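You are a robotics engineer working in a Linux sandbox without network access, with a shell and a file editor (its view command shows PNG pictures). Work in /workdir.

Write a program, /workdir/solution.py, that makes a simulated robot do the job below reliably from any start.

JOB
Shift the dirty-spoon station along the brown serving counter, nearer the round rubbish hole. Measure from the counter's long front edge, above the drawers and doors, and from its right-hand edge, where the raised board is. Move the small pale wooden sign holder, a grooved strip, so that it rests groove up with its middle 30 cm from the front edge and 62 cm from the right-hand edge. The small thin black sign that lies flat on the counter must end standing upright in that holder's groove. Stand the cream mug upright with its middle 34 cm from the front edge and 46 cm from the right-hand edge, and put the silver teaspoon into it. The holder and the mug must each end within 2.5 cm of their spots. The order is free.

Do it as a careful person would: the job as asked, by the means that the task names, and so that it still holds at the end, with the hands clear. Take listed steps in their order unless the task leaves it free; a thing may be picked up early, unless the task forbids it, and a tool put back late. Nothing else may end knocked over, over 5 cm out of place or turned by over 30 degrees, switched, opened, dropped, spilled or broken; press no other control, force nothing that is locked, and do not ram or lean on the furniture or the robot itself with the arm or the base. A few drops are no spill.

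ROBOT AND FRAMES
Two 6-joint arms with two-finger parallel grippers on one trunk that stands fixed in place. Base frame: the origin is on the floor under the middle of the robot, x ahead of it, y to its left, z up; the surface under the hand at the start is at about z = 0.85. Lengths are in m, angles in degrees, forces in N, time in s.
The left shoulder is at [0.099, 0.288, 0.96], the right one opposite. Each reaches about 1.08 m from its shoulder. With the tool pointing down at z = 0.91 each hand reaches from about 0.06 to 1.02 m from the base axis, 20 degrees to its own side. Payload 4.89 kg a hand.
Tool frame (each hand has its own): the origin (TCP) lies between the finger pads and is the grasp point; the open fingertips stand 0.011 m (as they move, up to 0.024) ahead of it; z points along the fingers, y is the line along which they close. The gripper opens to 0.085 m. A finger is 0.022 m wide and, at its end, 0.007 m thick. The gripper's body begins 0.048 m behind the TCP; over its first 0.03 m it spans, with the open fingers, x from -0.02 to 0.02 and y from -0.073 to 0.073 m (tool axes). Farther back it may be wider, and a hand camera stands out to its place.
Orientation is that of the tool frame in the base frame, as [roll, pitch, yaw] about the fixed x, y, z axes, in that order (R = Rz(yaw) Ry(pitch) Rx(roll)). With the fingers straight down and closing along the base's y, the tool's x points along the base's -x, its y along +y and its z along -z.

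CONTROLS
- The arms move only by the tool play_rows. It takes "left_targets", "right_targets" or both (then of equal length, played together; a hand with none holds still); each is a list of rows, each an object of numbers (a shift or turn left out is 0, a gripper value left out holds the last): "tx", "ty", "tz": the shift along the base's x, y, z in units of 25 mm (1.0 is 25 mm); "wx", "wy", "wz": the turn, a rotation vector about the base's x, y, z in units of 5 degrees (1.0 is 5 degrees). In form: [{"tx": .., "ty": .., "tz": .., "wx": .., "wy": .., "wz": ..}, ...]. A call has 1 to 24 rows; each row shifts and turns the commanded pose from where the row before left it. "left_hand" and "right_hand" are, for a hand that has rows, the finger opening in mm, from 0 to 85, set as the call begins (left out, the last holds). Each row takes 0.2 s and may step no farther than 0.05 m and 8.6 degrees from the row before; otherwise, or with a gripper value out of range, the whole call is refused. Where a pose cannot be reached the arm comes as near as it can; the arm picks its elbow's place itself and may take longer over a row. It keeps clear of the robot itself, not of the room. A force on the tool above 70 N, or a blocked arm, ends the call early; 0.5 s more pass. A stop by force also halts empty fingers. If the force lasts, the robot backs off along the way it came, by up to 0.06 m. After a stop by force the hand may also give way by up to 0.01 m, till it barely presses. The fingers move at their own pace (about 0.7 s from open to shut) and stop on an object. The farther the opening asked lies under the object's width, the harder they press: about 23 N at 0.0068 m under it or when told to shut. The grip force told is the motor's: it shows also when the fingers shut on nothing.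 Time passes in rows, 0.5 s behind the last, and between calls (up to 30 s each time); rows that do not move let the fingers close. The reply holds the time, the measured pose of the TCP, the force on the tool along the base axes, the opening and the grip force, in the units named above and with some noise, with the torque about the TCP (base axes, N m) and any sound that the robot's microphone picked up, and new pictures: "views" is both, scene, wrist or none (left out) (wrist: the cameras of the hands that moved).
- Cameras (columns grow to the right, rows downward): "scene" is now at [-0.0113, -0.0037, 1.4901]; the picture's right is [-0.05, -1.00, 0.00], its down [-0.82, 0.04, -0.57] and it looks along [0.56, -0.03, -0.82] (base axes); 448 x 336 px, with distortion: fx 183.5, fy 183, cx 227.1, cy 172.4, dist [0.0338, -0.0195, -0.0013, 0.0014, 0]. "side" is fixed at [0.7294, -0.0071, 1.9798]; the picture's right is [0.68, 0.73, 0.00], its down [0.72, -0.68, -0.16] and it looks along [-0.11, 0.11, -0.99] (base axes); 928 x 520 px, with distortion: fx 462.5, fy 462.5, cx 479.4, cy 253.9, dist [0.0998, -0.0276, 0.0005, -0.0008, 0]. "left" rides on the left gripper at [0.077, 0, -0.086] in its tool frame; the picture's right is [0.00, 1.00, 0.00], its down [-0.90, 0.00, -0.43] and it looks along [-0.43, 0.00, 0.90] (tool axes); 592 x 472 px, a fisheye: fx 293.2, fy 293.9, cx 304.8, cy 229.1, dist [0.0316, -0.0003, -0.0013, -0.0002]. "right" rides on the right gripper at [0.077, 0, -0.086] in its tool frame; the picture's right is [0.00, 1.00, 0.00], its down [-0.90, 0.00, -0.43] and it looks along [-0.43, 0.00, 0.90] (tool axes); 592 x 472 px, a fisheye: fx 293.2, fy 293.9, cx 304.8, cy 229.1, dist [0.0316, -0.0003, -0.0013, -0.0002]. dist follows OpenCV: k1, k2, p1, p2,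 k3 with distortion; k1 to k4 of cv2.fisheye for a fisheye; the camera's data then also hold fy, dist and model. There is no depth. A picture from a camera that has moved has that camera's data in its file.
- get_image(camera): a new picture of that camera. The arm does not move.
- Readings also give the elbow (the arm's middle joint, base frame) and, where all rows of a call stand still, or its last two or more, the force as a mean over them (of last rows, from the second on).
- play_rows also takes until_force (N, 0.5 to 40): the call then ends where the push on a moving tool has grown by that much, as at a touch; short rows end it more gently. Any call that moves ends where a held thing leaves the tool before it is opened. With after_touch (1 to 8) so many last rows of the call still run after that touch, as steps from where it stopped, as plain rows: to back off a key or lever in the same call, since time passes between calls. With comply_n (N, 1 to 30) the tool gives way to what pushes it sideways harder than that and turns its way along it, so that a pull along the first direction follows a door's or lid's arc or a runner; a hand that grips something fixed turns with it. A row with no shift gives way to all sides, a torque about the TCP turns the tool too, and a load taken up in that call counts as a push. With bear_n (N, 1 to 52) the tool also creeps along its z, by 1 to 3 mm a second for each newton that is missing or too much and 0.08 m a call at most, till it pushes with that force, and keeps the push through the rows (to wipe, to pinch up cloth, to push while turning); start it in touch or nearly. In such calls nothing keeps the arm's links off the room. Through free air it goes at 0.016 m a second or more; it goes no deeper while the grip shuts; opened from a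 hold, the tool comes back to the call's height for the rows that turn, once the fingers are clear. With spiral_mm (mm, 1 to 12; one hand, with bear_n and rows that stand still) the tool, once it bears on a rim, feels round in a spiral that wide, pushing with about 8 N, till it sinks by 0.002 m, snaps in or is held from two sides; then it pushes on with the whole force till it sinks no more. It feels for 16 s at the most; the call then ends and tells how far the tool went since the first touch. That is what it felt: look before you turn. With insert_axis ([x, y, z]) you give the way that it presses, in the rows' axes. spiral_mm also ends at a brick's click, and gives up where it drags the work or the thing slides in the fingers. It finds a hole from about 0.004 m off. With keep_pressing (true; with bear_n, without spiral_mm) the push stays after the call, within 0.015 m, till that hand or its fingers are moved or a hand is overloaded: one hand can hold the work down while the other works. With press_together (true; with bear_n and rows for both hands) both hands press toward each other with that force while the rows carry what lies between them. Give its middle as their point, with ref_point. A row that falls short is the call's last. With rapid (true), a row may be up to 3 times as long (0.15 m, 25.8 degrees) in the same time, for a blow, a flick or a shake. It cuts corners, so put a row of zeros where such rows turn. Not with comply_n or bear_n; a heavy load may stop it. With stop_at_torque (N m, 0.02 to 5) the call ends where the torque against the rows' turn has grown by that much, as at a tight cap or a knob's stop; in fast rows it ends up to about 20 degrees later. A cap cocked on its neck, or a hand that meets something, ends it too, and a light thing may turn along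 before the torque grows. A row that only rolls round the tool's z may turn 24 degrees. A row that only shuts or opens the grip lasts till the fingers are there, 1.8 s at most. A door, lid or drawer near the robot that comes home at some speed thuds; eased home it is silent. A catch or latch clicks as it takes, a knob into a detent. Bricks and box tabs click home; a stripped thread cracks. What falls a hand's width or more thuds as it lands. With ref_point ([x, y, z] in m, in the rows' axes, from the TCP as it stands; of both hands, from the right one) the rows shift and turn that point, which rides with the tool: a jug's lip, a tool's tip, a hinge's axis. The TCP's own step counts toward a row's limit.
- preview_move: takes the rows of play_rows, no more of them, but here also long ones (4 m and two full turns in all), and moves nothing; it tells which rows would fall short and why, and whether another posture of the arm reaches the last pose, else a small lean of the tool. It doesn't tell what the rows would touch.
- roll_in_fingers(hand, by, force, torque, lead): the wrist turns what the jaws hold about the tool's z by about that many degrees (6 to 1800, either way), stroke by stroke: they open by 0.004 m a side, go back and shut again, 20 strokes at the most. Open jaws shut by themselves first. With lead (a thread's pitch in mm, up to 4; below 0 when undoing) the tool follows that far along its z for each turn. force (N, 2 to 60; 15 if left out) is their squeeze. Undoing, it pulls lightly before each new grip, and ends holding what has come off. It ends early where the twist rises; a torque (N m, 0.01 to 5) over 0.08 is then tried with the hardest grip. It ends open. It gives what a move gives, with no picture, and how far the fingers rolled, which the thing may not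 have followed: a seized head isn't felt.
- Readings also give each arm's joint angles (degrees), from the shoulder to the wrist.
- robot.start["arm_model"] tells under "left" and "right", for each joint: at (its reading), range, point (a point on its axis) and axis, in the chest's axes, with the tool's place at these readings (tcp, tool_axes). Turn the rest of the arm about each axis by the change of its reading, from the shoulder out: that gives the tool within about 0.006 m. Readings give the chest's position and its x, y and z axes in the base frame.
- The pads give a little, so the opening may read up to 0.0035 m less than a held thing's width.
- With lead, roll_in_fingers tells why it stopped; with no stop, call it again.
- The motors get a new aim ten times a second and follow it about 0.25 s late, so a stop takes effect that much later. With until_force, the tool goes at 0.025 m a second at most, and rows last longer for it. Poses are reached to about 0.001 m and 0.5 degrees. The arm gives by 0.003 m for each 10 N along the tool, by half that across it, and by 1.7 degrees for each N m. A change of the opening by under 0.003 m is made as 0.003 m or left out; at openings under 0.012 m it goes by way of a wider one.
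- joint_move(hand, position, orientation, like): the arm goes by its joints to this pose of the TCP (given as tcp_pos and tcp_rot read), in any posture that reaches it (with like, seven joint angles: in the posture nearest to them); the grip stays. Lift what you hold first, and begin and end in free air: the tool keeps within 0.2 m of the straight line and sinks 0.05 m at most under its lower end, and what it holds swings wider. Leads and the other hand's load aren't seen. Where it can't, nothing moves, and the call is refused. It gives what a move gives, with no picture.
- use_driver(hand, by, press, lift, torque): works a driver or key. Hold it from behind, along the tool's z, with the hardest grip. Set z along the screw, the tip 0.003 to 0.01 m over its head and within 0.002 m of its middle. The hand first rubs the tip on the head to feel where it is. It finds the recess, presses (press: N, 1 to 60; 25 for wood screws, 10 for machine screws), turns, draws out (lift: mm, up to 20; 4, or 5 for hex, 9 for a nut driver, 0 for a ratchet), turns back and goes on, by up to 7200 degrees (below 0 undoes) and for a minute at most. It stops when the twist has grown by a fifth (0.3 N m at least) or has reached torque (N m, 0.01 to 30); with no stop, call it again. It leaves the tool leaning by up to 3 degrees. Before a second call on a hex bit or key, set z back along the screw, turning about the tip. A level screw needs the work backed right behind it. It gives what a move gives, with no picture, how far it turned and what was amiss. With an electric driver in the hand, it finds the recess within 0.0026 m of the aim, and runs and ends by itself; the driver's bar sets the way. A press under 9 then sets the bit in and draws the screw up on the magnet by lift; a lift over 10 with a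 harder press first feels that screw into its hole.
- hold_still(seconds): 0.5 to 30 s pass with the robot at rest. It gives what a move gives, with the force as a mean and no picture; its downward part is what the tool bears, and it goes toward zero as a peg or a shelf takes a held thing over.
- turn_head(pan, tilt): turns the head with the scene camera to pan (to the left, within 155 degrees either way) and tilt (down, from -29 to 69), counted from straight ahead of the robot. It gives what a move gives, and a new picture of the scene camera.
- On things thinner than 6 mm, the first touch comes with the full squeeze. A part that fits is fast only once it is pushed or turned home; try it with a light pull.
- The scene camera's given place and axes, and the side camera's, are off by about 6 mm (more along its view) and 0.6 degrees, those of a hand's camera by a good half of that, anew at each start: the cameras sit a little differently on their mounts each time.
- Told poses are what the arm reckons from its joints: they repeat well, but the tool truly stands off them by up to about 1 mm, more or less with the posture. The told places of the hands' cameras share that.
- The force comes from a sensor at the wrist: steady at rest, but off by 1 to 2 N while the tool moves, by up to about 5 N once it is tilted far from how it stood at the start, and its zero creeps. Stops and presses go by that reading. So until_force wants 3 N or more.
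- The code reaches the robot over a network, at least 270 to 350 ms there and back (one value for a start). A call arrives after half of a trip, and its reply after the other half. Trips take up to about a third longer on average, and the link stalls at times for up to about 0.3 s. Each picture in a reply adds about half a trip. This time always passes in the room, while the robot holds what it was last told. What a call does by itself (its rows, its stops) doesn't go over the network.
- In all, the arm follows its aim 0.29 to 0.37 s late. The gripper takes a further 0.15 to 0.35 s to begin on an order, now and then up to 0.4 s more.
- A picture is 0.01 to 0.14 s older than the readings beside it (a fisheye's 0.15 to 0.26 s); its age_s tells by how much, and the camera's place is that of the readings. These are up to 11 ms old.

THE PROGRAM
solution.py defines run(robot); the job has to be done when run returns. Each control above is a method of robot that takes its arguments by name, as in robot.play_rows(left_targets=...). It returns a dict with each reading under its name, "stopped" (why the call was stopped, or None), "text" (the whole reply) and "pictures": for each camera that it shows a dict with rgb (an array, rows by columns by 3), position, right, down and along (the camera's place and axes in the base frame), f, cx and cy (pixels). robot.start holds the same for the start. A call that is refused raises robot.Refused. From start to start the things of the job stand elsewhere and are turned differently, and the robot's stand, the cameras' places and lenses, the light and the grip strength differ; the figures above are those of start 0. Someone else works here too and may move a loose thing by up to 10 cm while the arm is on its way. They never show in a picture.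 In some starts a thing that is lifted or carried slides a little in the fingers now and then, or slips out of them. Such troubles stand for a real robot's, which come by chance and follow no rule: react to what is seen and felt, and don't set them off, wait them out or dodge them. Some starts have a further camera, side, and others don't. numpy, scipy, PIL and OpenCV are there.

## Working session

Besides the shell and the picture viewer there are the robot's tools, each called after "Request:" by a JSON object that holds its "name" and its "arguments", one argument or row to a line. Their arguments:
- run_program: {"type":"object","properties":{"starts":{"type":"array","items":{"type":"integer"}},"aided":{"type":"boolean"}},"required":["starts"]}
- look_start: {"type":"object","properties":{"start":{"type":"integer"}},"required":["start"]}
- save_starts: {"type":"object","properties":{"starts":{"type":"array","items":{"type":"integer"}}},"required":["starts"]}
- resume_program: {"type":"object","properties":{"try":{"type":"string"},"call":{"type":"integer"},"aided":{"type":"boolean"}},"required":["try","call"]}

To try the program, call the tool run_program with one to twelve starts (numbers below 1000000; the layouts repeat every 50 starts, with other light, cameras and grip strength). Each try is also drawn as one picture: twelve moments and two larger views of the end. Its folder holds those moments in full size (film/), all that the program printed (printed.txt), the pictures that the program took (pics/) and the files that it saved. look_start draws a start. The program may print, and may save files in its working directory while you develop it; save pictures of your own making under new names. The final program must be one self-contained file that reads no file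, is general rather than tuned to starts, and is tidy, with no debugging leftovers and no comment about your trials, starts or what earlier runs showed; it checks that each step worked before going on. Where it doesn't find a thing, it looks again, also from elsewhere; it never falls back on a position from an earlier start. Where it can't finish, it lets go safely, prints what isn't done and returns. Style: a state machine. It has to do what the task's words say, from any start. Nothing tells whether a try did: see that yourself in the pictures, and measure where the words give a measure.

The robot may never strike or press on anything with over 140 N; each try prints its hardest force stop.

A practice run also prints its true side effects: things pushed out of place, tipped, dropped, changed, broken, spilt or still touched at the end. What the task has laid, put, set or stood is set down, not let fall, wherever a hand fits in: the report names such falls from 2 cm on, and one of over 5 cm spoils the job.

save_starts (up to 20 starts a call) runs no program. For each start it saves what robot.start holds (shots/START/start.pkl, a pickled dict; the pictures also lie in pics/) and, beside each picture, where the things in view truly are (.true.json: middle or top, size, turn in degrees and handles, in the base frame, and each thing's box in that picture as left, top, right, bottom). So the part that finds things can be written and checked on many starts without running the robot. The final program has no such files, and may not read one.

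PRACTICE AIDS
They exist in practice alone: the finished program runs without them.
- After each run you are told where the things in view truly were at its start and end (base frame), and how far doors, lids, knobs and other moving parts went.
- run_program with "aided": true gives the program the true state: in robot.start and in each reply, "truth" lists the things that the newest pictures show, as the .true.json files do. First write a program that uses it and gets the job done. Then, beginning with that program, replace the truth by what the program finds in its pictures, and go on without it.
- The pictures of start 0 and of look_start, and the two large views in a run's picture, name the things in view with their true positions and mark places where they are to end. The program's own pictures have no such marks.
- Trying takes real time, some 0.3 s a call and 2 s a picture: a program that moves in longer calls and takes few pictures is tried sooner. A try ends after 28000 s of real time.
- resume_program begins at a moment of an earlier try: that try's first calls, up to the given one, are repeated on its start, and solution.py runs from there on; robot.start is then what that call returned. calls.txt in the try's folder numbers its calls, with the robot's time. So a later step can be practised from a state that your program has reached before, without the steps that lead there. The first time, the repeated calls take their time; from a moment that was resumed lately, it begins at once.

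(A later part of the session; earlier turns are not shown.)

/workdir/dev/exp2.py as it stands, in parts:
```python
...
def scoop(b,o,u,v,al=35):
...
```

```bash
cd /workdir/dev && cat > p1_base.py <<'E'
"""Shift the dirty-spoon station along the serving counter.

A state machine checks the mug, the spoon, the holder and the sign in turn with
the hand cameras and puts right whichever is not as asked, until one whole round
of checks finds nothing to do.  Lengths are in metres and angles in degrees.
"""
import math
from collections import Counter, namedtuple
from itertools import product

import cv2
import numpy as np
from scipy.optimize import least_squares, minimize
from scipy.spatial.transform import Rotation

MUG, SPOON, HOLDER, SIGN = "mug", "spoon", "holder", "sign"

# Distances from the front edge and from the right-hand edge.
SPOTS = {HOLDER: (0.30, 0.62), MUG: (0.34, 0.46)}
SPOT_TOLERANCE = 0.012

NOMINAL_TOP = 0.85
MUG_RADIUS, MUG_FOOT, MUG_WALL, MUG_HEIGHT, MUG_FLOOR = 0.0435, 0.040, 0.004, 0.088, 0.008
HOLDER_LENGTH, HOLDER_WIDTH, HOLDER_HEIGHT = 0.100, 0.024, 0.018
GROOVE_WIDTH, GROOVE_FLOOR = 0.004, 0.007
SIGN_WIDTH, SIGN_HEIGHT, SIGN_SHOULDER, SIGN_THICKNESS = 0.098, 0.078, 0.066, 0.003
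SPOON_LENGTH = 0.130

TIP = 0.0235                                 # nearly shut fingertips, ahead of the TCP
CAMERA_AT = np.array([0.077, 0.0, -0.086])   # hand camera in the tool frame
SIGHT = np.array([-0.14, 0.0, 0.99])         # its line of sight that is clear of the fingers
UP = np.array([0.0, 0.0, 1.0])

# Where a thing rests on the counter.  Its yaw points to the mug's handle, the
# spoon's bowl, the sign's crest, or either end of the holder.
Place = namedtuple("Place", "at yaw")


class Trouble(Exception):
    """A step did not go as planned."""


# ------------------------------------------------------------------ geometry

def unit(vector):
    return np.asarray(vector, float) / np.linalg.norm(vector)


def heading(angle):
    """Level unit vector, or one for each of several angles."""
    angle = np.radians(angle)
    return np.stack([np.cos(angle), np.sin(angle), np.zeros_like(angle)], axis=-1)


def bearing(vector):
    return math.degrees(math.atan2(vector[1], vector[0]))


def wrapped(angle, period=360.0):
    return (angle + period / 2) % period - period / 2


def apart(a, b):
    """Level distance between two points."""
    return math.hypot(a[0] - b[0], a[1] - b[1])


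def turn(axis, angle):
    return cv2.Rodrigues(unit(axis) * math.radians(angle))[0]


def pose(position, axes):
    matrix = np.eye(4)
    matrix[:3, :3], matrix[:3, 3] = axes, position
    return matrix


def shifted(frame, shift):
    return pose(frame[:3, 3] + shift, frame[:3, :3])


def placed(frame, points):
    """Points given in a frame, as seen from outside it."""
    return np.asarray(points) @ frame[:3, :3].T + frame[:3, 3]


def lying(at, yaw):
    return pose(at, turn(UP, yaw))


def tool_pose(point, back, lean=0.0, held=(0.0, 0.0, 0.0)):
    """Tool pose that puts the tool-frame point `held` at `point`.

    The fingers point down, the camera is on the side with the bearing `back`,
    and `lean` swings the wrist over to that side.
    """
    x, y = heading(back), heading(back - 90.0)
    axes = turn(y, -lean) @ np.column_stack([x, y, -UP])
    return pose(point - axes @ held, axes)


def step_between(a, b):
    """Shift, and rotation vector in degrees, from one pose to another."""
    return b[:3, 3] - a[:3, 3], Rotation.from_matrix(b[:3, :3] @ a[:3, :3].T).as_rotvec(degrees=True)


def interpolate(start, goals, step, angle):
    """Poses along straight lines through the goals, at most step and angle apart."""
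    poses = []
    for goal in goals:
        shift, spin = step_between(start, goal)
        count = max(1, math.ceil(max(np.linalg.norm(shift) / step, np.linalg.norm(spin) / angle)))
        for part in np.arange(1, count + 1) / count:
            axes = cv2.Rodrigues(np.radians(spin) * part)[0] @ start[:3, :3]
            poses.append(pose(start[:3, 3] + shift * part, axes))
        start = goal
    return poses


class CounterTop:
    """The counter's top, measured from its front right-hand corner."""

    def __init__(self, corner, inward_bearing, length):
        self.corner, self.yaw, self.length = np.asarray(corner, float), inward_bearing, length
        self.inward, self.left = heading(self.yaw), heading(self.yaw + 90.0)
        self.top = self.corner[2]

    def point(self, from_front, from_right):
        return self.corner + from_front * self.inward + from_right * self.left

    def measure(self, point):
        offset = point - self.corner
        return offset @ self.inward, offset @ self.left


E
cat > p3_hand.py <<'E'
# ---------------------------------------------------------------------- arms

class Chain:
    """Kinematics of one arm, built from the model that the robot gives."""

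    ELBOW, WRIST = 2, 4

    def __init__(self, start, side):
        model = start["arm_model"][side]
        chest = pose(start["chest position"], np.array(start["chest axes"]).T)
        self.live = [i for i, axis in enumerate(model["axis"]) if np.linalg.norm(axis) > 0.5]
        self.rest = np.radians(model["at"])[self.live]
        self.axes = [unit(chest[:3, :3] @ model["axis"][i]) for i in self.live]
        self.points = placed(chest, model["point"])[self.live]
        self.tool = chest @ pose(model["tcp"], Rotation.from_matrix(np.array(model["tool_axes"]).T).as_matrix())
        limits = np.array(model["range"], float)[self.live] + [3.0, -3.0]
        limits[self.ELBOW] = 14.0, 156.0    # neither stretched out nor folded against the robot
        limits[self.WRIST] = 15.0, 165.0    # away from the wrist's singular postures
        self.low, self.high = np.radians(limits).T

    def forward(self, joints):
        """The tool's pose, and the axis and a point of each joint."""
        spin, shift, axes, points = np.eye(3), np.zeros(3), [], []
        for axis, point, angle in zip(self.axes, self.points, joints - self.rest):
            axes.append(spin @ axis)
            points.append(spin @ point + shift)
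            spin = spin @ cv2.Rodrigues(axis * angle)[0]
            shift = points[-1] - spin @ point
        return pose(shift, spin) @ self.tool, np.array(axes), np.array(points)

    def solve(self, goal, joints):
        for _ in range(15):
            tool, axes, points = self.forward(joints)
            error = np.r_[goal[:3, 3] - tool[:3, 3], cv2.Rodrigues(goal[:3, :3] @ tool[:3, :3].T)[0].ravel()]
            if np.abs(error).max() < 5e-4:
                return joints
            jacobian = np.vstack([np.cross(axes, tool[:3, 3] - points).T, axes.T])
            change = np.linalg.solve(jacobian.T @ jacobian + 1e-5 * np.eye(6), jacobian.T @ error)
            joints = joints + change * min(1.0, 0.4 / np.abs(change).max())
        return None

    def follow(self, joints, goals):
        """Joint angles after straight moves through the goals, or None if they cannot be made."""
        low, high = np.minimum(self.low, joints - 0.01), np.maximum(self.high, joints + 0.01)
        for goal in interpolate(self.forward(joints)[0], goals, 0.06, 15.0):
            joints = self.solve(goal, joints)
            if joints is None or np.any(joints < low) or np.any(joints > high):
                return None
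        return joints

    def posture(self, goal):
        """Joint angles for a pose in the arm's usual posture, or None if it is out of reach."""
        joints = self.rest.copy()
        swing = bearing(goal[:3, 3] - self.points[0]) - bearing(self.tool[:3, 3] - self.points[0])
        joints[0] += math.radians(swing) * self.axes[0][2]
        tool, axes, _ = self.forward(joints)
        joints[-1] += np.radians(step_between(tool, goal)[1]) @ axes[-1]
        for waypoint in interpolate(self.forward(joints)[0], [goal], 0.15, 30.0):
            joints = self.solve(waypoint, joints)
            if joints is None:
                return None
        joints[-1] = wrapped(joints[-1], 2 * math.pi)
        return joints if np.all((self.low < joints) & (joints < self.high)) else None


class Hand:
    """One arm with its gripper and camera."""

    ROWS_PER_CALL = 24
    # Balls around the fingers, the knuckles, the body and the camera: x, y, z, radius.
    BALLS = np.array([[0, 0.018, 0.012, 0.012], [0, -0.018, 0.012, 0.012],
                      [0, 0.03, -0.02, 0.018], [0, -0.03, -0.02, 0.018],
                      [0, 0.048, -0.055, 0.024], [0, -0.048, -0.055, 0.024],
                      [0, 0, -0.095, 0.042], [0, 0, -0.16, 0.045], [*CAMERA_AT, 0.028]])

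    def __init__(self, robot, side):
        self.robot, self.side = robot, side
        self.chain = Chain(robot.start, side)
        self.shoulder = self.chain.points[0]
        self.mount = None    # correction of the camera's told pose, once it is measured
        self.load = None
        self.note(robot.start)

    def note(self, reply):
        axes = Rotation.from_euler("xyz", reply[self.side + "_tcp_rot"], degrees=True).as_matrix()
        self.pose = pose(reply[self.side + "_tcp_pos"], axes)
        self.joints = np.radians(reply[self.side + "_joint angles"])[self.chain.live]
        self.gap = reply[self.side + "_finger_gap"]
        return reply

    def view(self):
        reply = self.note(self.robot.get_image(camera=self.side))
        return View(reply["pictures"][self.side], self.mount, self.pose, self.gap)

    def home_bearing(self, point):
        """The bearing `back` at which the wrist is unturned over a point."""
        outward = point - self.shoulder
        offset = math.degrees(math.asin(min(1.0, 0.13 / apart(point, self.shoulder))))
        return bearing(-outward) + math.copysign(offset, self.shoulder[1])

    def reaches(self, first, *others):
        joints = self.chain.posture(first)
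        return joints is not None and self.chain.follow(joints, others) is not None

    def rows(self, poses):
        rows = []
        for before, after in zip([self.pose, *poses], poses):
            shift, spin = step_between(before, after)
            rows.append(dict(zip(("tx", "ty", "tz", "wx", "wy", "wz"), [*map(float, shift / 0.025), *map(float, spin / 5)])))
        return rows

    def previews_well(self, goals):
        reply = self.robot.preview_move(**{self.side + "_targets": self.rows(goals)})
        return "fall short" not in reply["text"]

    def play(self, rows, **options):
        reply = self.note(self.robot.play_rows(**{self.side + "_targets": rows}, **options))
        if self.load and self.gap < 0.001:
            raise Trouble(f"the {self.load} has left the fingers")
        return reply["stopped"]

    def move(self, *goals, step=0.04, angle=8.0, **options):
        """Go straight through the goals; raises Trouble unless the hand arrives."""
        stopped = self.run_through(goals, step, angle, options)
        shift, spin = step_between(self.pose, goals[-1])
        if stopped or np.linalg.norm(shift) > 0.008 or np.linalg.norm(spin) > 2.5:
            raise Trouble(f"the {self.side} hand did not arrive: {stopped or 'it fell short'}")

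    def feel(self, *goals, step=0.002, angle=1.0, force=4.0):
        """Go slowly through the goals until something is touched; tells whether it was."""
        stopped = self.run_through(goals, step, angle, {"until_force": force})
        if stopped and "force" not in stopped:
            raise Trouble(f"the {self.side} hand was stopped: {stopped}")
        return bool(stopped)

    def run_through(self, goals, step, angle, options):
        poses = interpolate(self.pose, goals, step, angle)
        rows = self.rows(poses)
        for first in range(0, len(rows), self.ROWS_PER_CALL):
            part = rows[first:first + self.ROWS_PER_CALL]
            stopped = self.play(part, **options)
            if stopped:
                return stopped
            if np.linalg.norm(step_between(self.pose, poses[first + len(part) - 1])[0]) > 0.015:
                return "it left its path"
        return None

    def shift(self, offset, step=0.015):
        self.move(shifted(self.pose, offset), step=step)

    def open(self, gap):
        self.load = None
        if abs(self.gap - gap) > 0.003:
            self.play([{}] * 4, **{self.side + "_hand": gap * 1000})

    def take(self, thing, thinnest, thickest):
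        """Shut the fingers, and check by their gap that they hold the thing."""
        self.play([{}] * 6, **{self.side + "_hand": 0})
        if not thinnest < self.gap < thickest:
            gap = self.gap
            self.open(gap + 0.02)
            raise Trouble(f"the fingers shut to {gap * 1000:.0f} mm, which is not the {thing}")
        self.load = thing

    def raised(self, frame, level):
        """The pose lifted until all of the hand is above a level, and drawn in if that is out of reach."""
        lowest = np.min(placed(frame, self.BALLS[:, :3])[:, 2] - self.BALLS[:, 3])
        lifted = shifted(frame, max(0.0, level - lowest) * UP)
        inward = heading(bearing(self.shoulder - frame[:3, 3]))
        nearer = (shifted(lifted, pull * inward) for pull in (0.0, 0.02, 0.04, 0.07, -0.03))
        return next((option for option in nearer if self.reaches(option)), lifted)

    def travel(self, goal, level):
        """Go to a pose by way of the free air above a level."""
        up, over = self.raised(self.pose, level), self.raised(goal, level)
        middle = (up[:3, 3] + over[:3, 3]) / 2
        outward = unit((middle - self.shoulder) * [1, 1, 0])
        middle += outward * (np.clip(apart(middle, self.shoulder), 0.45, 0.78) - apart(middle, self.shoulder))
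        unturned = tool_pose(middle, self.home_bearing(middle))
        halfway = [self.raised(interpolate(end, [unturned], 1.0, 100.0)[0], level) for end in (up, over)]
        routes = [[up, over, goal], [up, unturned, over, goal], [up, halfway[0], unturned, halfway[1], over, goal]]
        for route in routes:
            if self.chain.follow(self.joints, route) is not None and self.previews_well(route):
                return self.move(*route)
        raise Trouble(f"the {self.side} hand has no way to its next pose")

    def clearance(self, frame, posts):
        """Least distance between the hand at a pose and upright posts (centre, radius, top)."""
        centres, radii = placed(frame, self.BALLS[:, :3]), self.BALLS[:, 3]
        least = math.inf
        for at, radius, top in posts:
            beside = np.maximum(np.linalg.norm((centres - at)[:, :2], axis=1) - radius, 0.0)
            above = np.maximum(centres[:, 2] - top, 0.0)
            least = min(least, np.min(np.hypot(beside, above) - radii))
        return least


E
cat > p4_job.py <<'E'
# ------------------------------------------------------------------- the job

Carry = namedtuple("Carry", "hand grasp release target")
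Scoop = namedtuple("Scoop", "hand from_right side")


class Job:
    """The state machine.  Each state is a method that returns the next state."""

    ATTEMPTS = 7
    AIR = 0.135            # above this height over the counter the hands move freely
    LIFT = 0.028           # height at which things are carried
    OVERHANG = 0.027       # of the sign's crest over the front edge
    SCOOP_PITCH = 35.0     # of the fingers, below level, when they take the sign
    SCOOP_GAP = 0.040
    SIGN_BITE = 0.025      # how far the pads reach onto the sign
    SIGN_LEAN = 5.0        # the sign enters the groove with one corner first
    SPOON_BITE = 0.027     # of the grasp, from the end of the handle

    def __init__(self, robot):
        self.robot = robot
        self.hands = [Hand(robot, "right"), Hand(robot, "left")]
        self.hand = None
        self.counter = None
        self.seen = {}            # latest place of each thing that rests on the counter
        self.spoon_lean = None    # bearing of the spoon's handle while it is in the mug
        self.sign_stands = False
        self.scoop = None
        self.undone = {MUG: "the mug is not on its spot", SPOON: "the spoon is not in the mug",
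                       HOLDER: "the holder is not on its spot", SIGN: "the sign is not standing in the holder"}
        self.attempts = Counter()

    def run(self):
        checks = {MUG: self.check_mug, SPOON: self.check_spoon, HOLDER: self.check_holder, SIGN: self.check_sign}
        fallback = {self.survey: self.survey, self.finish: None, **{check: check for check in checks.values()},
                    self.move_mug: self.check_mug, self.move_holder: self.check_holder,
                    self.take_spoon: self.check_spoon, self.put_spoon: self.check_mug,
                    self.slide_sign: self.check_sign, self.take_sign: self.check_sign,
                    self.stand_sign: self.check_holder}
        state, troubles = self.survey, Counter()
        while state is not None:
            try:
                state = state()
            except (Trouble, self.robot.Refused) as trouble:
                print(f"{state.__name__}: {trouble}")
                troubles[state] += 1
                self.recover()
                state = fallback[state] if troubles[state] <= self.ATTEMPTS or state == self.finish else self.finish
        if self.undone:
            print("Not done: " + "; ".join(self.undone.values()) + ".")
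        else:
            print("Done: the mug and the holder are on their spots, with the spoon and the sign in them.")

    # ---- states

    def survey(self):
        """Find the counter with the head camera, then measure its edges with a hand camera."""
        self.counter = self.rough_counter()
        self.use(self.hands[0])
        views = [self.look_at(self.counter.point(0.09, from_right), 0.33, self.counter.yaw + 180.0)
                 for from_right in (0.9, 0.6, 0.27)]
        self.counter = measure_counter(views, self.counter)
        self.note_things(views)
        return self.check_mug

    def check_mug(self):
        self.locate(MUG)
        return self.judge(MUG, self.on_spot(MUG), self.move_mug, self.check_spoon)

    def check_spoon(self):
        self.spoon_lean = None
        if MUG not in self.seen:
            return self.check_holder
        for swing in (0.0, 30.0):
            view = self.look_at(self.seen[MUG].at + MUG_HEIGHT * UP, 0.18, swing=swing)
            self.spoon_lean = spoon_in_mug(view, self.seen[MUG])
            if self.spoon_lean is not None:
                self.seen.pop(SPOON, None)
                break
        return self.judge(SPOON, self.spoon_lean is not None, self.take_spoon, self.check_holder)

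    def check_holder(self):
        self.locate(HOLDER)
        return self.judge(HOLDER, self.on_spot(HOLDER), self.move_holder, self.check_sign)

    def check_sign(self):
        self.sign_stands = False
        if HOLDER not in self.seen:
            return self.finish
        holder = self.seen[HOLDER]
        self.sign_stands = sign_in_holder(self.look_at(holder.at, 0.26, self.facing(holder), lean=25.0), holder)
        if self.sign_stands:
            self.seen.pop(SIGN, None)
        return self.judge(SIGN, self.sign_stands, self.slide_sign, self.finish)

    def move_mug(self):
        self.carry(MUG, self.plan_carry(MUG, self.mug_grasps), opening=0.036, gaps=(0.002, 0.014), hover=0.045)
        return self.check_mug

    def move_holder(self):
        self.carry(HOLDER, self.plan_carry(HOLDER, self.holder_grasps), opening=0.048, gaps=(0.020, 0.028), hover=0.035)
        return self.check_holder

    def take_spoon(self):
        """Pinch the spoon's handle, with the bowl on the camera's side."""
        spoon = self.locate(SPOON)
        point = spoon.at - (SPOON_LENGTH / 2 - self.SPOON_BITE) * heading(spoon.yaw)
        for hand, lean, skew in product(self.hands, (0.0, 10.0), (0.0, 5.0, -5.0, 10.0, -10.0)):
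            grasp = tool_pose(point, spoon.yaw + skew, lean, (0.011 * np.sign(lean), 0, TIP))
            if self.fits(hand, shifted(grasp, 0.06 * UP), grasp) and self.spoon_drop(hand) is not None:
                break
        else:
            raise Trouble("no hand can get at the spoon")
        self.use(hand)
        self.approach(SPOON, shifted(grasp, 0.004 * UP), opening=0.030, hover=0.018)
        if not hand.feel(shifted(grasp, -0.006 * UP)):
            raise Trouble("the fingertips found no counter beside the spoon")
        hand.shift(0.0006 * UP)
        self.confirm(SPOON)
        hand.take(SPOON, 0.002, 0.016)
        del self.seen[SPOON]
        hand.shift(self.LIFT * UP, step=0.01)
        return self.put_spoon

    def put_spoon(self):
        """Carry the spoon low to the mug, then lower it in bowl first and let go."""
        hand = self.hand
        back, lean = self.spoon_drop(hand)
        bowl = np.array([SPOON_LENGTH - self.SPOON_BITE, 0.0, TIP - 0.004])
        beside = self.seen[MUG].at + 0.15 * heading(back)
        beside[2] = hand.pose[2, 3]
        self.carry_low(tool_pose(beside, back), [(bowl * part, 0.015) for part in (0.0, 0.5, 1.0)])
        for _ in range(3):
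            mug = self.seen[MUG]
            hand.move(hand.raised(hand.pose, mug.at[2] + 0.11), step=0.025)
            hand.move(tool_pose(mug.at + 0.05 * heading(back) + 0.115 * UP, back, 35.0, bowl), step=0.025, angle=6.0)
            self.seen[MUG] = find(MUG, hand.view(), mug.at, 0.13)
            if self.seen[MUG] is None:
                del self.seen[MUG]
                raise Trouble("the mug is not where the spoon was taken")
            if apart(self.seen[MUG].at, mug.at) < 0.015:
                break
            back, lean = self.spoon_drop(hand)
        inside = self.spoon_inside(back, lean)
        hand.move(shifted(inside, 0.095 * UP), step=0.02, angle=6.0)
        if hand.feel(inside, step=0.005, force=3.5) and hand.pose[2, 3] > inside[2, 3] + 0.025:
            raise Trouble("the spoon met the mug's rim")
        self.confirm(MUG)
        hand.open(0.026)
        hand.shift(0.05 * UP + 0.035 * heading(back))
        return self.check_mug

    def slide_sign(self):
        """Drag the flat sign until its crest overhangs the front edge."""
        sign = self.locate(SIGN)
        self.scoop = self.plan_scoop(sign)
        self.use(self.scoop.hand)
        outward, edge = self.counter.yaw + 180.0, SIGN_HEIGHT / 2 - self.OVERHANG
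        for _ in range(8):
            from_front, from_right = self.counter.measure(sign.at)
            askew, aside = abs(wrapped(sign.yaw - outward)), abs(from_right - self.scoop.from_right)
            if askew < 3.0 and aside < 0.012 and abs(from_front - edge) < 0.0025:
                return self.take_sign
            if askew > 12.0 or aside > 0.12:
                depth = 0.09
            else:
                depth = edge + (0.006 if from_front > 0.04 else 0.0)
            self.drag(sign, Place(self.counter.point(depth, self.scoop.from_right), outward))
            sign = self.seen[SIGN] = find(SIGN, self.hand.view(), self.seen[SIGN].at, 0.05) or self.locate(SIGN)
        raise Trouble("the sign does not follow the fingers")

    def take_sign(self):
        """Get one finger under the overhang, tip the sign up with it, and shut on its faces."""
        hand, sign = self.hand, self.seen[SIGN]
        outward = heading(sign.yaw)
        above, before, under, *tipping = self.scoop_poses(sign, self.scoop.side)
        hand.open(self.SCOOP_GAP)
        hand.travel(above, self.counter.top + 0.06)
        hand.move(before, step=0.015)
        self.confirm(SIGN)
        if hand.feel(under, step=0.004, force=6.0) or hand.feel(*tipping, step=0.005, force=6.0):
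            raise Trouble("a finger met the counter under the sign")
        hand.take(SIGN, 0.001, 0.006)
        del self.seen[SIGN]
        hand.move(shifted(hand.pose, 0.008 * UP), shifted(hand.pose, 0.015 * UP - 0.05 * outward), step=0.01)
        foot = self.sign_foot()
        upright = placed(hand.pose, foot) - 0.02 * outward + 0.01 * UP
        hand.move(tool_pose(upright, bearing(hand.pose[:3, 0]), 0.0, foot), step=0.02, angle=5.0)
        return self.stand_sign

    def stand_sign(self):
        """Lower the sign into the groove, telling by the depth of the touch whether it is in."""
        hand, foot = self.hand, self.sign_foot()
        corner = foot + [SIGN_WIDTH / 2, 0.0, 0.0]
        ends = [(foot + [x, 0.0, 0.0], 0.012) for x in (-0.04, 0.0, 0.04)]
        for offsets in ((0.0, 0.0006, -0.0006), (0.0, 0.0012, -0.0012), (0.0003, -0.0003, 0.0018, -0.0018)):
            holder = self.sight_groove(ends)
            back = self.groove_bearing(holder)
            beside = tool_pose(placed(hand.pose, foot), back, self.SIGN_LEAN, foot)
            if not hand.feel(beside, shifted(beside, -(self.LIFT + 0.015) * UP)):
                raise Trouble("the sign found no counter under it")
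            sag = placed(hand.pose, corner)[2] - self.counter.top
            hand.shift(0.026 * UP, step=0.01)
            if apart(self.sight_groove(ends).at, holder.at) > 0.01:
                continue
            holder = self.seen[HOLDER]
            back = self.groove_bearing(holder)
            for offset in offsets:
                end = holder.at + SIGN_WIDTH / 2 * heading(back) + offset * heading(back + 90.0) + sag * UP
                over = tool_pose(end + (HOLDER_HEIGHT + 0.003) * UP, back, self.SIGN_LEAN, corner)
                hand.move(shifted(over, 0.005 * UP), step=0.01)
                hand.move(over, step=0.002)
                hand.move(over)
                touched = hand.feel(shifted(over, -0.018 * UP), step=0.001)
                depth = end[2] + HOLDER_HEIGHT - placed(hand.pose, corner)[2]
                if touched and 0.007 < depth < 0.0145:
                    hand.feel(tool_pose(placed(hand.pose, corner), back, 0.0, corner), step=0.001, angle=0.5)
                    hand.open(0.024)
                    hand.shift(0.045 * UP, step=0.01)
                    return self.check_mug
                hand.shift((depth + 0.008) * UP, step=0.005)
                if depth > 0.004:
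                    break
        raise Trouble("the sign does not enter the groove")

    def finish(self):
        if self.hand is not None:
            self.hand.move(self.hand.raised(self.hand.pose, self.counter.top + 0.18))
        return None

    def judge(self, thing, is_done, remedy, onward):
        """Record what a check found, and choose between mending it and going on."""
        if is_done:
            self.undone.pop(thing, None)
            return onward
        self.undone.setdefault(thing, f"the {thing} is out of place again")
        self.attempts[thing] += 1
        return remedy if self.attempts[thing] <= self.ATTEMPTS else onward

    def recover(self):
        """Set down whatever the working hand holds, and lift the hand clear."""
        hand = self.hand
        if hand is None:
            return
        try:
            if hand.load and hand.gap > 0.001:
                hand.feel(shifted(hand.pose, -0.2 * UP), step=0.004)
        except (Trouble, self.robot.Refused) as trouble:
            print(f"while setting down: {trouble}")
        try:
            hand.open(max(hand.gap, 0.024) + (0.012 if hand.load else 0.0))
            hand.shift(-0.04 * hand.pose[:3, 2])
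            hand.move(hand.raised(hand.pose, self.counter.top + self.AIR), step=0.02)
        except (Trouble, self.robot.Refused) as trouble:
            print(f"while backing off: {trouble}")

    # ---- looking

    def use(self, hand):
        """Make a hand the working one: the other waits aside, and its camera is measured once."""
        if hand is not self.hand:
            idle = next(other for other in self.hands if other is not hand)
            aside = idle.shoulder + 0.38 * heading(math.copysign(45.0, idle.shoulder[1]))
            aside[2] = self.counter.top + 0.35
            idle.travel(tool_pose(aside, idle.home_bearing(aside)), self.counter.top + 0.25)
            self.hand = hand
        if hand.mount is None:
            self.measure_camera(hand)

    def measure_camera(self, hand):
        """Measure how the hand's camera sits, from several views of the wood's grain."""
        patch = self.counter.point(0.17, np.clip(self.counter.measure(hand.shoulder)[1], 0.5, 0.8))
        home = hand.home_bearing(patch)
        views = []
        for swing, distance, lean in ((0, 0.34, 0), (-70, 0.25, 0), (0, 0.25, 25), (70, 0.25, 0)):
            goal = tool_pose(patch, home + swing, lean, CAMERA_AT + distance * SIGHT)
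            if hand.reaches(goal):
                hand.travel(goal, self.counter.top + self.AIR)
                views.append(hand.view())
        hand.mount, top = measure_mount(views, patch)
        self.counter = CounterTop([*self.counter.corner[:2], top], self.counter.yaw, self.counter.length)

    def rough_counter(self):
        return rough_counter([])

    def look_at(self, point, distance, back=None, swing=0.0, lean=0.0):
        """A view of a point from a hand's camera, as nearly in the way asked as reach allows."""
        hands = sorted(self.hands, key=lambda hand: hand is not self.hand)
        for hand, extra, wanted in product(hands, (0.0, 12.0, 24.0, 36.0), (back, None)):
            side = hand.home_bearing(point) + swing if wanted is None else wanted
            goal = tool_pose(point, side, min(lean + extra, 45.0), CAMERA_AT + distance * SIGHT)
            goal = hand.raised(goal, self.counter.top + self.AIR)
            if hand.reaches(goal):
                self.use(hand)
                hand.travel(goal, self.counter.top + self.AIR)
                return hand.view()
        raise Trouble("no hand's camera can be brought over the place to look at")

    def note_things(self, views):
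        for thing, view in product((MUG, SPOON, HOLDER, SIGN), views):
            if thing not in self.seen:
                place = find(thing, view, self.counter.point(0.2, self.counter.measure(view.position)[1]), 0.3)
                if place is not None:
                    self.seen[thing] = place

    def locate(self, thing):
        """Find a thing: where it was last seen, then all along the counter, from several sides."""
        last = self.seen.pop(thing, None)
        hints = [] if last is None else [(last.at, 0.27, 0.16, swing) for swing in (0.0, 35.0)]
        hints += [(self.counter.point(0.22, from_right), 0.36, 0.28, swing)
                  for swing in (0.0, -35.0) for from_right in (0.45, 0.7, 0.95, 1.15)]
        for point, distance, radius, swing in hints:
            place = find(thing, self.look_at(point, distance, swing=swing), point, radius)
            if place is not None and apart(place.at, point) > 0.04:
                place = find(thing, self.look_at(place.at, 0.27, swing=swing), place.at, 0.16)
            if place is not None:
                self.seen[thing] = place
                return place
        raise Trouble(f"the {thing} is nowhere to be seen")

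    def confirm(self, thing):
        """Check from where the hand is that the thing still lies where it was seen."""
        if not still_there(thing, self.hand.view(), self.seen[thing]):
            raise Trouble(f"the {thing} is no longer where it was seen")

    def on_spot(self, thing):
        return apart(self.seen[thing].at, self.counter.point(*SPOTS[thing])) < SPOT_TOLERANCE

    def facing(self, holder):
        """Bearing of the holder's long side that is turned to the front edge."""
        outward = self.counter.yaw + 180.0
        return outward + wrapped(holder.yaw + 90.0 - outward, 180.0)

    # ---- keeping clear

    def posts(self, without=None):
        """Upright posts (centre, radius, top) that enclose the mug and the holder."""
        posts, top = [], self.counter.top
        if MUG in self.seen and without != MUG:
            at, yaw = self.seen[MUG]
            posts += [(at, MUG_RADIUS, top + MUG_HEIGHT), (at + 0.058 * heading(yaw), 0.014, top + 0.08)]
            if self.spoon_lean is not None:
                posts.append((at + 0.05 * heading(self.spoon_lean), 0.018, top + 0.125))
        if HOLDER in self.seen and without != HOLDER:
            at, yaw = self.seen[HOLDER]
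            height = GROOVE_FLOOR + SIGN_HEIGHT if self.sign_stands else HOLDER_HEIGHT
            posts += [(at + x * heading(yaw), 0.014, top + height) for x in np.linspace(-0.04, 0.04, 5)]
        return posts

    def fits(self, hand, *poses, without=None):
        """Whether a hand can pass through the poses, clear of the other things."""
        posts = self.posts(without)
        return all(hand.clearance(frame, posts) > 0.003 for frame in poses) and hand.reaches(*poses)

    def carry_low(self, goal, load):
        """Carry a load, given as discs (tool-frame centre, radius), low along the free front of the counter."""
        hand, posts = self.hand, self.posts(self.hand.load)
        middle = (hand.pose[:3, 3] + goal[:3, 3]) / 2
        swerves = (0.0,) if apart(hand.pose[:3, 3], goal[:3, 3]) < 0.06 else ()
        depth = self.counter.measure(middle)[0]
        swerves += tuple(lane - depth for lane in (min(depth, 0.27), 0.2, 0.13))
        routes = []
        for swerve, about in product(swerves, (0.0, 180.0)):
            spin = step_between(hand.pose, goal)[1]
            axes = turn(UP, about) @ cv2.Rodrigues(np.radians(spin) / 2)[0] @ hand.pose[:3, :3]
            route = [pose(middle + swerve * self.counter.inward, axes), goal]
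            if hand.chain.follow(hand.joints, route) is None:
                continue
            room = 0.015
            for frame in interpolate(hand.pose, route, 0.015, 10.0)[1:]:
                room = min(room, hand.clearance(frame, posts))
                for (point, size), (at, radius, top) in product(load, posts):
                    if top > self.counter.top + self.LIFT - 0.006:
                        room = min(room, apart(placed(frame, point), at) - size - radius)
            routes.append((-room, len(routes), route))
        for lack, _, route in sorted(routes):
            if lack < 0.0 and hand.previews_well(route):
                return hand.move(*route, step=0.02, angle=5.0)
        hand.move(hand.raised(hand.pose, self.counter.top + 0.2), step=0.02)
        hand.travel(goal, self.counter.top + 0.2)

    # ---- the mug and the holder

    def approach(self, thing, grasp, opening, hover):
        """Bring the open fingers around a thing, checking at the last moment that it is still there."""
        self.hand.open(opening)
        self.hand.travel(shifted(grasp, hover * UP), self.counter.top + self.AIR)
        self.confirm(thing)
        if self.hand.feel(grasp, step=0.004):
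            raise Trouble(f"the fingers met something on their way around the {thing}")

    def carry(self, thing, plan, opening, gaps, hover):
        hand = plan.hand
        self.use(hand)
        self.approach(thing, plan.grasp, opening, hover)
        self.confirm(thing)
        hand.take(thing, *gaps)
        centre = placed(np.linalg.inv(hand.pose), self.seen[thing].at)
        hand.shift(self.LIFT * UP, step=0.007)
        self.seen[thing] = plan.target
        self.carry_low(shifted(plan.release, self.LIFT * UP), [(centre, 0.06 if thing == MUG else 0.05)])
        if not hand.feel(shifted(plan.release, -0.012 * UP)):
            raise Trouble(f"the {thing} found no counter under it")
        hand.open(opening)
        hand.shift(0.05 * UP)

    def plan_carry(self, thing, grasps):
        """The most upright grasp that takes a thing to its spot, or else part of the way there."""
        place, spot = self.seen[thing], self.counter.point(*SPOTS[thing])
        from_right = (self.counter.measure(place.at)[1] + SPOTS[thing][1]) / 2
        stops = [self.counter.point(0.27, from_right + aside) for aside in (0.0, 0.06, -0.06)]
        for target in [spot] + [stop for stop in stops if apart(stop, spot) < apart(place.at, spot) - 0.1]:
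            for hand, lean in product(self.hands, (0.0, 12.0, 22.0)):
                plans = sorted(grasps(hand, place, target, lean), key=lambda option: option[0])
                fitting = {}
                for _, grasp, release, yaw in plans:
                    for frame in (release, grasp):
                        if frame.tobytes() not in fitting:
                            fitting[frame.tobytes()] = self.fits(hand, shifted(frame, 0.055 * UP), frame, without=thing)
                        if not fitting[frame.tobytes()]:
                            break
                    else:
                        return Carry(hand, grasp, release, Place(target, yaw))
        raise Trouble(f"no hand can take the {thing} toward its spot")

    def mug_grasps(self, hand, mug, target, lean):
        """Grasps of the rim, away from the handle and the spoon: (cost, grasp, release, new yaw)."""
        def at_rim(centre, back, side):
            rim = centre + side * (MUG_RADIUS - MUG_WALL / 2) * heading(back + 90.0) + (MUG_HEIGHT - 0.013) * UP
            return tool_pose(rim, back, lean, (0.012 * math.sin(math.radians(lean)), 0.0, 0.008))

        swings = np.arange(-105.0, 106.0, 15.0)
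        for side, first in product((1, -1), swings):
            back = hand.home_bearing(mug.at) + first
            azimuth = back + side * 90.0
            if abs(wrapped(azimuth - mug.yaw)) < 55.0:
                continue
            if self.spoon_lean is not None and abs(wrapped(azimuth - self.spoon_lean)) < 85.0:
                continue
            grasp = at_rim(mug.at, back, side)
            for second in swings:
                new_back = hand.home_bearing(target) + second
                yaw = mug.yaw + new_back - back
                handle_astray = abs(wrapped(yaw - (self.counter.yaw - 120.0)))
                cost = handle_astray + 0.5 * (abs(first) + abs(second))
                yield cost + (500.0 if handle_astray > 75.0 else 0.0), grasp, at_rim(target, new_back, side), yaw

    def holder_grasps(self, hand, holder, target, lean):
        """Grasps across the holder that leave it along the front edge: (cost, grasp, release, new yaw)."""
        held = (0.011 * np.sign(lean), 0.0, TIP)
        for back, new_back in product(holder.yaw + np.array([0.0, 180.0]), self.counter.yaw + np.array([90.0, -90.0])):
            cost = abs(wrapped(back - hand.home_bearing(holder.at))) + abs(wrapped(new_back - back))
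            grasp, release = (tool_pose(at + 0.003 * UP + held[0] * heading(side), side, lean, held)
                              for at, side in ((holder.at, back), (target, new_back)))
            yield cost, grasp, release, new_back

    # ---- the spoon

    def spoon_inside(self, back, lean):
        """Tool pose that holds the spoon's bowl just over the mug's floor."""
        tip = self.seen[MUG].at + 0.017 * heading(back) + (MUG_FLOOR + 0.005) * UP
        return tool_pose(tip, back, lean, (SPOON_LENGTH - self.SPOON_BITE, 0.0, TIP - 0.004))

    def spoon_drop(self, hand):
        """Bearing and lean at which a hand can lower the spoon into the mug, or None."""
        mug = self.seen[MUG]
        posts = self.posts()[1:]
        for room, swing in product((0.02, 0.004), (0.0, -15.0, 15.0, -30.0, 30.0, -45.0, 45.0)):
            back = hand.home_bearing(mug.at) + swing
            inside = self.spoon_inside(back, 65.0)
            if hand.clearance(inside, posts) > room and hand.reaches(shifted(inside, 0.095 * UP), inside):
                return back, 65.0
        return None

    # ---- the sign

    def drag(self, sign, target):
        """Press two fingertips on the sign and draw it toward a place."""
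        hand, change = self.hand, wrapped(target.yaw - sign.yaw)
        for part, flip in product((1.0, 0.5), (0.0, 180.0)):
            yaws = sign.yaw + change * part * np.linspace(0.0, 1.0, 5)
            centres = np.linspace(sign.at, target.at, 5)
            stroke = [tool_pose(at - 0.017 * heading(yaw) + SIGN_THICKNESS * UP, yaw + flip, 0.0, (0, 0, TIP - 0.001))
                      for at, yaw in zip(centres, yaws)]
            if self.fits(hand, shifted(stroke[0], 0.06 * UP), *stroke):
                break
        else:
            raise Trouble("the hand cannot get at the sign")
        hand.open(self.SCOOP_GAP)
        hover = shifted(stroke[0], 0.01 * UP)
        if apart(hand.pose[:3, 3], hover[:3, 3]) < 0.04 and np.linalg.norm(step_between(hand.pose, hover)[1]) < 30.0:
            hand.move(hover, step=0.02)
        else:
            hand.travel(hover, self.counter.top + self.AIR)
        if not hand.feel(shifted(stroke[0], -0.008 * UP)):
            raise Trouble("the fingertips found no sign under them")
        self.confirm(SIGN)
        hand.play([{}] * 4, bear_n=8)
        sunk = (hand.pose[2, 3] - stroke[0][2, 3]) * UP
        hand.move(*(shifted(frame, sunk) for frame in stroke[1:]), step=0.008, angle=3.0, bear_n=8)
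        self.seen[SIGN] = Place(target.at, yaws[-1])
        hand.move(shifted(hand.pose, 0.015 * UP), shifted(hand.pose, 0.07 * UP - 0.01 * hand.pose[:3, 0]), step=0.02)

    def scoop_poses(self, sign, side):
        """Tool poses that take the lower finger down to, under and up with the sign's crest."""
        inward, pitch = -heading(sign.yaw), math.radians(self.SCOOP_PITCH)
        ahead = inward * math.cos(pitch) - UP * math.sin(pitch)
        normal = inward * math.sin(pitch) + UP * math.cos(pitch)
        across = side * np.cross(UP, inward)
        crest = sign.at - SIGN_HEIGHT / 2 * inward
        touching = pose(crest + (self.SIGN_BITE - TIP + 0.001) * ahead + self.SCOOP_GAP / 2 * normal,
                        np.column_stack([across, np.cross(ahead, across), ahead]))
        # Shutting the fingers lifts the crest by the last half of their gap.
        rise = pitch - (self.SCOOP_GAP - SIGN_THICKNESS) / 2 / SIGN_HEIGHT + 0.015
        tipping = [shifted(touching, SIGN_HEIGHT * ((1 - math.cos(angle)) * inward + math.sin(angle) * UP))
                   for angle in np.linspace(0.0, rise, 4)]
        return [shifted(touching, 0.05 * UP - 0.032 * inward), shifted(touching, -0.004 * UP - 0.032 * inward),
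                shifted(touching, -0.004 * UP), *tipping]

    def plan_scoop(self, sign):
        """The hand, and the nearest place along the front edge, at which the sign can be taken."""
        now = self.counter.measure(sign.at)[1]
        places = [now, *sorted(np.arange(0.3, self.counter.length - 0.07, 0.02), key=lambda v: abs(v - now))]
        holder = self.seen[HOLDER]
        for hand, from_right, side in product(self.hands, places, (1, -1)):
            if from_right > self.counter.length - 0.06:
                continue
            at_edge = Place(self.counter.point(SIGN_HEIGHT / 2 - self.OVERHANG, from_right), self.counter.yaw + 180.0)
            back = self.counter.yaw + side * 90.0
            over_groove = tool_pose(holder.at + 0.035 * UP, back, 0.0, self.sign_foot())
            if hand.reaches(*self.scoop_poses(at_edge, side)) and hand.reaches(over_groove):
                return Scoop(hand, from_right, side)
        raise Trouble("no hand can take the sign at the front edge")

    def sign_foot(self):
        """Middle of the held sign's lower edge, in the tool frame."""
        return np.array([0.0, 0.0, TIP + SIGN_HEIGHT - self.SIGN_BITE])

    def groove_bearing(self, holder):
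        back = bearing(self.hand.pose[:3, 0])
        return back + wrapped(holder.yaw - back, 180.0)

    def sight_groove(self, load):
        """Hold the sign just in front of the holder, and measure the holder from there."""
        hand = self.hand
        for _ in range(3):
            last = self.seen[HOLDER]
            front = last.at + 0.032 * heading(self.facing(last)) + self.LIFT * UP
            goal = tool_pose(front, self.groove_bearing(last), 0.0, self.sign_foot())
            if apart(goal[:3, 3], hand.pose[:3, 3]) > 0.05:
                self.carry_low(goal, load)
            else:
                hand.move(goal, step=0.015)
            holder = find(HOLDER, hand.view(), last.at, 0.15)
            if holder is None:
                break
            self.seen[HOLDER] = holder
            if apart(holder.at, last.at) < 0.006 and abs(wrapped(holder.yaw - last.yaw, 180.0)) < 4.0:
                return holder
        raise Trouble("the holder is not where the sign was taken")


def run(robot):
    Job(robot).run()
E
cat > p2a_view.py <<'E'
# ------------------------------------------------------------------ pictures

class View:
    """A picture with its camera's pose.  A hand camera's view leaves out the gripper."""

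    def __init__(self, picture, mount=None, tool=None, gap=None):
        self.picture, self.tool = picture, tool
        axes = np.column_stack([picture["right"], picture["down"], picture["along"]])
        self.told = pose(picture["position"], Rotation.from_matrix(axes).as_matrix())
        self.pose = self.told if mount is None else self.told @ mount
        self.position = self.pose[:3, 3]
        self.focus = np.array([picture["f"], picture.get("fy", picture["f"])])
        self.centre = np.array([picture["cx"], picture["cy"]])
        self.fisheye = picture.get("model") == "fisheye"
        self.dist = np.asarray(picture.get("dist", np.zeros(5)), float)
        self.rgb = picture["rgb"].astype(np.float32)
        self.free = np.ones(self.rgb.shape[:2], np.float32)
        if tool is not None:
            self.mask_gripper(gap)

    def mask_gripper(self, gap):
        """Mark the pixels that show the gripper or lie outside the lens's circle."""
        rows, columns = np.indices(self.free.shape)
        self.free[np.hypot(columns - self.centre[0], rows - self.centre[1]) > 1.08 * self.focus[0]] = 0
        half, tip = gap / 2, TIP - 0.012 * (gap / 0.085) ** 2.5
        boxes = [((-0.04, 0.04), (-0.045, 0.045), (-0.08, -0.055))]
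        for side in (1, -1):
            boxes += [((-0.012, 0.013), (side * (half - 0.002), side * (half + 0.016)), (tip - 0.04, tip + 0.002)),
                      ((-0.02, 0.02), (side * (half - 0.004), side * (half + 0.034)), (tip - 0.055, tip - 0.036)),
                      ((-0.02, 0.021), (side * max(half - 0.02, 0.002), side * 0.075), (-0.07, tip - 0.052))]
        for box in boxes:
            points = np.array(list(product(*(np.linspace(*span, 4) for span in box))))
            outline = cv2.convexHull(self.project(placed(self.tool, points)).astype(np.int32))
            cv2.fillConvexPoly(self.free, outline, 0)

    def project(self, points, mount=None):
        """Pixels (column, row) at which points appear."""
        camera = self.pose if mount is None else self.told @ mount
        x, y, z = np.moveaxis((points - camera[:3, 3]) @ camera[:3, :3], -1, 0)
        if self.fisheye:
            radius = np.maximum(np.hypot(x, y), 1e-9)
            angle = np.arctan2(radius, z)
            scale = angle * np.polyval([*self.dist[3::-1], 1.0], np.minimum(angle, 1.5) ** 2) / radius
            x, y = x * scale, y * scale
        else:
            k1, k2, p1, p2, k3 = self.dist
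            x, y = x / np.maximum(z, 1e-3), y / np.maximum(z, 1e-3)
            square = np.minimum(x * x + y * y, 2.5)
            scale = np.polyval([k3, k2, k1, 1.0], square)
            x, y = (x * scale + 2 * p1 * x * y + p2 * (square + 2 * x * x),
                    y * scale + 2 * p2 * x * y + p1 * (square + 2 * y * y))
        return np.stack([x, y], axis=-1) * self.focus + self.centre

    def sample(self, image, points):
        """An image's values where the points appear, and whether each is in view."""
        pixels = np.clip(self.project(points), -1e4, 1e4).astype(np.float32)
        grid = pixels if pixels.ndim == 3 else pixels.reshape(1, -1, 2)
        values = cv2.remap(image, grid, None, cv2.INTER_LINEAR, borderMode=cv2.BORDER_REPLICATE)
        visible = cv2.remap(self.free, grid, None, cv2.INTER_LINEAR) > 0.99
        return values.reshape(pixels.shape[:-1] + image.shape[2:]), visible.reshape(pixels.shape[:-1])


def plane_grid(frame, xs, ys):
    """Points of a frame's xy plane, with x along the columns and y along the rows."""
    x, y = np.meshgrid(xs, ys)
    return placed(frame, np.stack([x, y, np.zeros_like(x)], axis=-1))


E
cat > aid.py <<'E'

# ---- practice stand-ins
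def _t(name): return REC.truth[name]
NAMES={MUG:'dirty spoon mug',SPOON:'teaspoon',HOLDER:'sign holder',SIGN:'dirty spoons sign'}
def _place(thing):
    t=_t(NAMES[thing]); yaw=t['yaw']+{MUG:-90,SIGN:-90}.get(thing,0)
    return Place(np.array([*t['centre'][:2],0.85]),yaw)
def _frame():
    t=_t('middle counter top'); u=heading(t['yaw']+90); v=heading(t['yaw']+180)
    return CounterTop(np.array(t['top'])-0.34*u-0.64*v,t['yaw']+90,1.12)
def rough_counter(views): return _frame()
def measure_counter(views,rough): return _frame()
def measure_mount(views,patch): return np.eye(4),0.85
def find(thing,view,at,radius):
    p=_place(thing); t=_t(NAMES[thing])
    if t['centre'][2]<0.8 or (thing==SPOON and t['tilt']>30) or (thing==SIGN and t['tilt']<30): return None
    return p if apart(p.at,at)<radius else None
def still_there(thing,view,place): return apart(_place(thing).at,place.at)<0.005
def spoon_in_mug(view,mug):
    t=_t('teaspoon')
    return bearing(np.array(t['centre'])-mug.at) if apart(t['centre'],mug.at)<0.045 and t['tilt']>30 else None
def sign_in_holder(view,holder):
    t=_t(NAMES[SIGN]); return apart(t['centre'],holder.at)<0.02 and t['tilt']<15
E
cat > rec.py <<'E'

# ---- practice recorder
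import pickle as _pk, sys as _sys, traceback as _tb
class _Rec:
    def __init__(s,robot):
        s.r=robot; s.start=robot.start; s.Refused=robot.Refused; s.truth={}; s.pics=[]; s.last=dict(robot.start); s.log=open('log.txt','w'); s.n=0; s.job=None
        s.note(robot.start,'start')
    def where(s):
        f=_sys._getframe(2); names=[]
        while f is not None:
            n=f.f_code.co_name
            if n=='run': break
            if n not in('play','run_through','view','call','note','<lambda>','previews_well'): names.append(n)
            f=f.f_back
        return '.'.join(names[::-1])
    def note(s,rep,tag):
        s.last.update(rep); fresh={}
        for t in rep.get('truth') or []: fresh[t['name']]=t
        s.truth.update(fresh)
        for cam,p in (rep.get('pictures') or {}).items():
            q=dict(p); q['png']=cv2.imencode('.png',q.pop('rgb'))[1]; q.update(cam=cam,tag=tag,truth={k:v for k,v in s.truth.items() if 'sachet' not in k and 'dough' not in k},fresh=list(fresh),t=rep['t'],n=s.n)
            if cam in('left','right'):
                q['tool']=pose(s.last[cam+'_tcp_pos'],Rotation.from_euler('xyz',s.last[cam+'_tcp_rot'],degrees=True).as_matrix()); q['gap']=s.last[cam+'_finger_gap']
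                if s.job: q['mount']=[h.mount for h in s.job.hands if h.side==cam][0]; q['seen']={k:tuple(v) for k,v in s.job.seen.items() if v is not None}; q['load']=s.job.hand.load if s.job.hand else None
            s.pics.append(q)
            s.log.write('      pic %d %s '%(len(s.pics)-1,cam)+' '.join('%s%s y%s t%s'%(k.split()[-1],v['centre'],v['yaw'],v['tilt']) for k,v in fresh.items() if k in('dirty spoon mug','teaspoon','sign holder','dirty spoons sign'))+'\n')
    def __getattr__(s,name):
        def call(**kw):
            rep=getattr(s.r,name)(**kw); tag=s.where(); s.n+=1
            side='left' if 'left_targets' in kw else 'right'
            if name=='play_rows':
                s.log.write('%d %.1f %s %s n%d %s pos%s F%s gap%s q%s %s\n'%(s.n,rep['t'],tag,side[0],len(kw[side+'_targets']),{k:v for k,v in kw.items() if 'targets' not in k} or '',rep[side+'_tcp_pos'],rep[side+'_force'],rep[side+'_finger_gap'],[round(a) for a in rep[side+'_joint angles']],(rep['stopped'] or '')[:150]))
            elif name=='preview_move':
                if 'fall short' in rep['text']: s.log.write('%d %s PREVIEW %s\n'%(s.n,tag,rep['text'][:200]))
            else: s.log.write('%d %.1f %s %s\n'%(s.n,rep['t'],tag,name))
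            if name!='preview_move': s.note(rep,tag)
            s.log.flush(); return rep
        return call
_print=print
def print(*a):
    _print(*a); REC.log.write('>>> '+' '.join(map(str,a))+'\n')
def run(robot):
    global REC
    REC=_Rec(robot)
    try:
        REC.job=Job(REC); REC.job.run()
        c=REC.job.counter
        if c is not None: print('counter',c.corner.round(4),round(c.yaw,2),round(c.length,3))
    finally: _pk.dump(REC.pics,open('pics.pkl','wb'))
E
cat > build.sh <<'E'
#!/bin/bash
cd /workdir/dev
case $1 in
 aid) cat p1_base.py p2a_view.py p3_hand.py p4_job.py aid.py rec.py > ../solution.py;;
 rec) cat p1_base.py p2a_view.py p2b_vision.py p3_hand.py p4_job.py rec.py > ../solution.py;;
 final) cat p1_base.py p2a_view.py p2b_vision.py p3_hand.py p4_job.py > ../solution.py;;
esac
python3 -m py_compile ../solution.py && rm -rf ../__pycache__
E
chmod +x build.sh; ./build.sh aid
```

```text
(no output)
```

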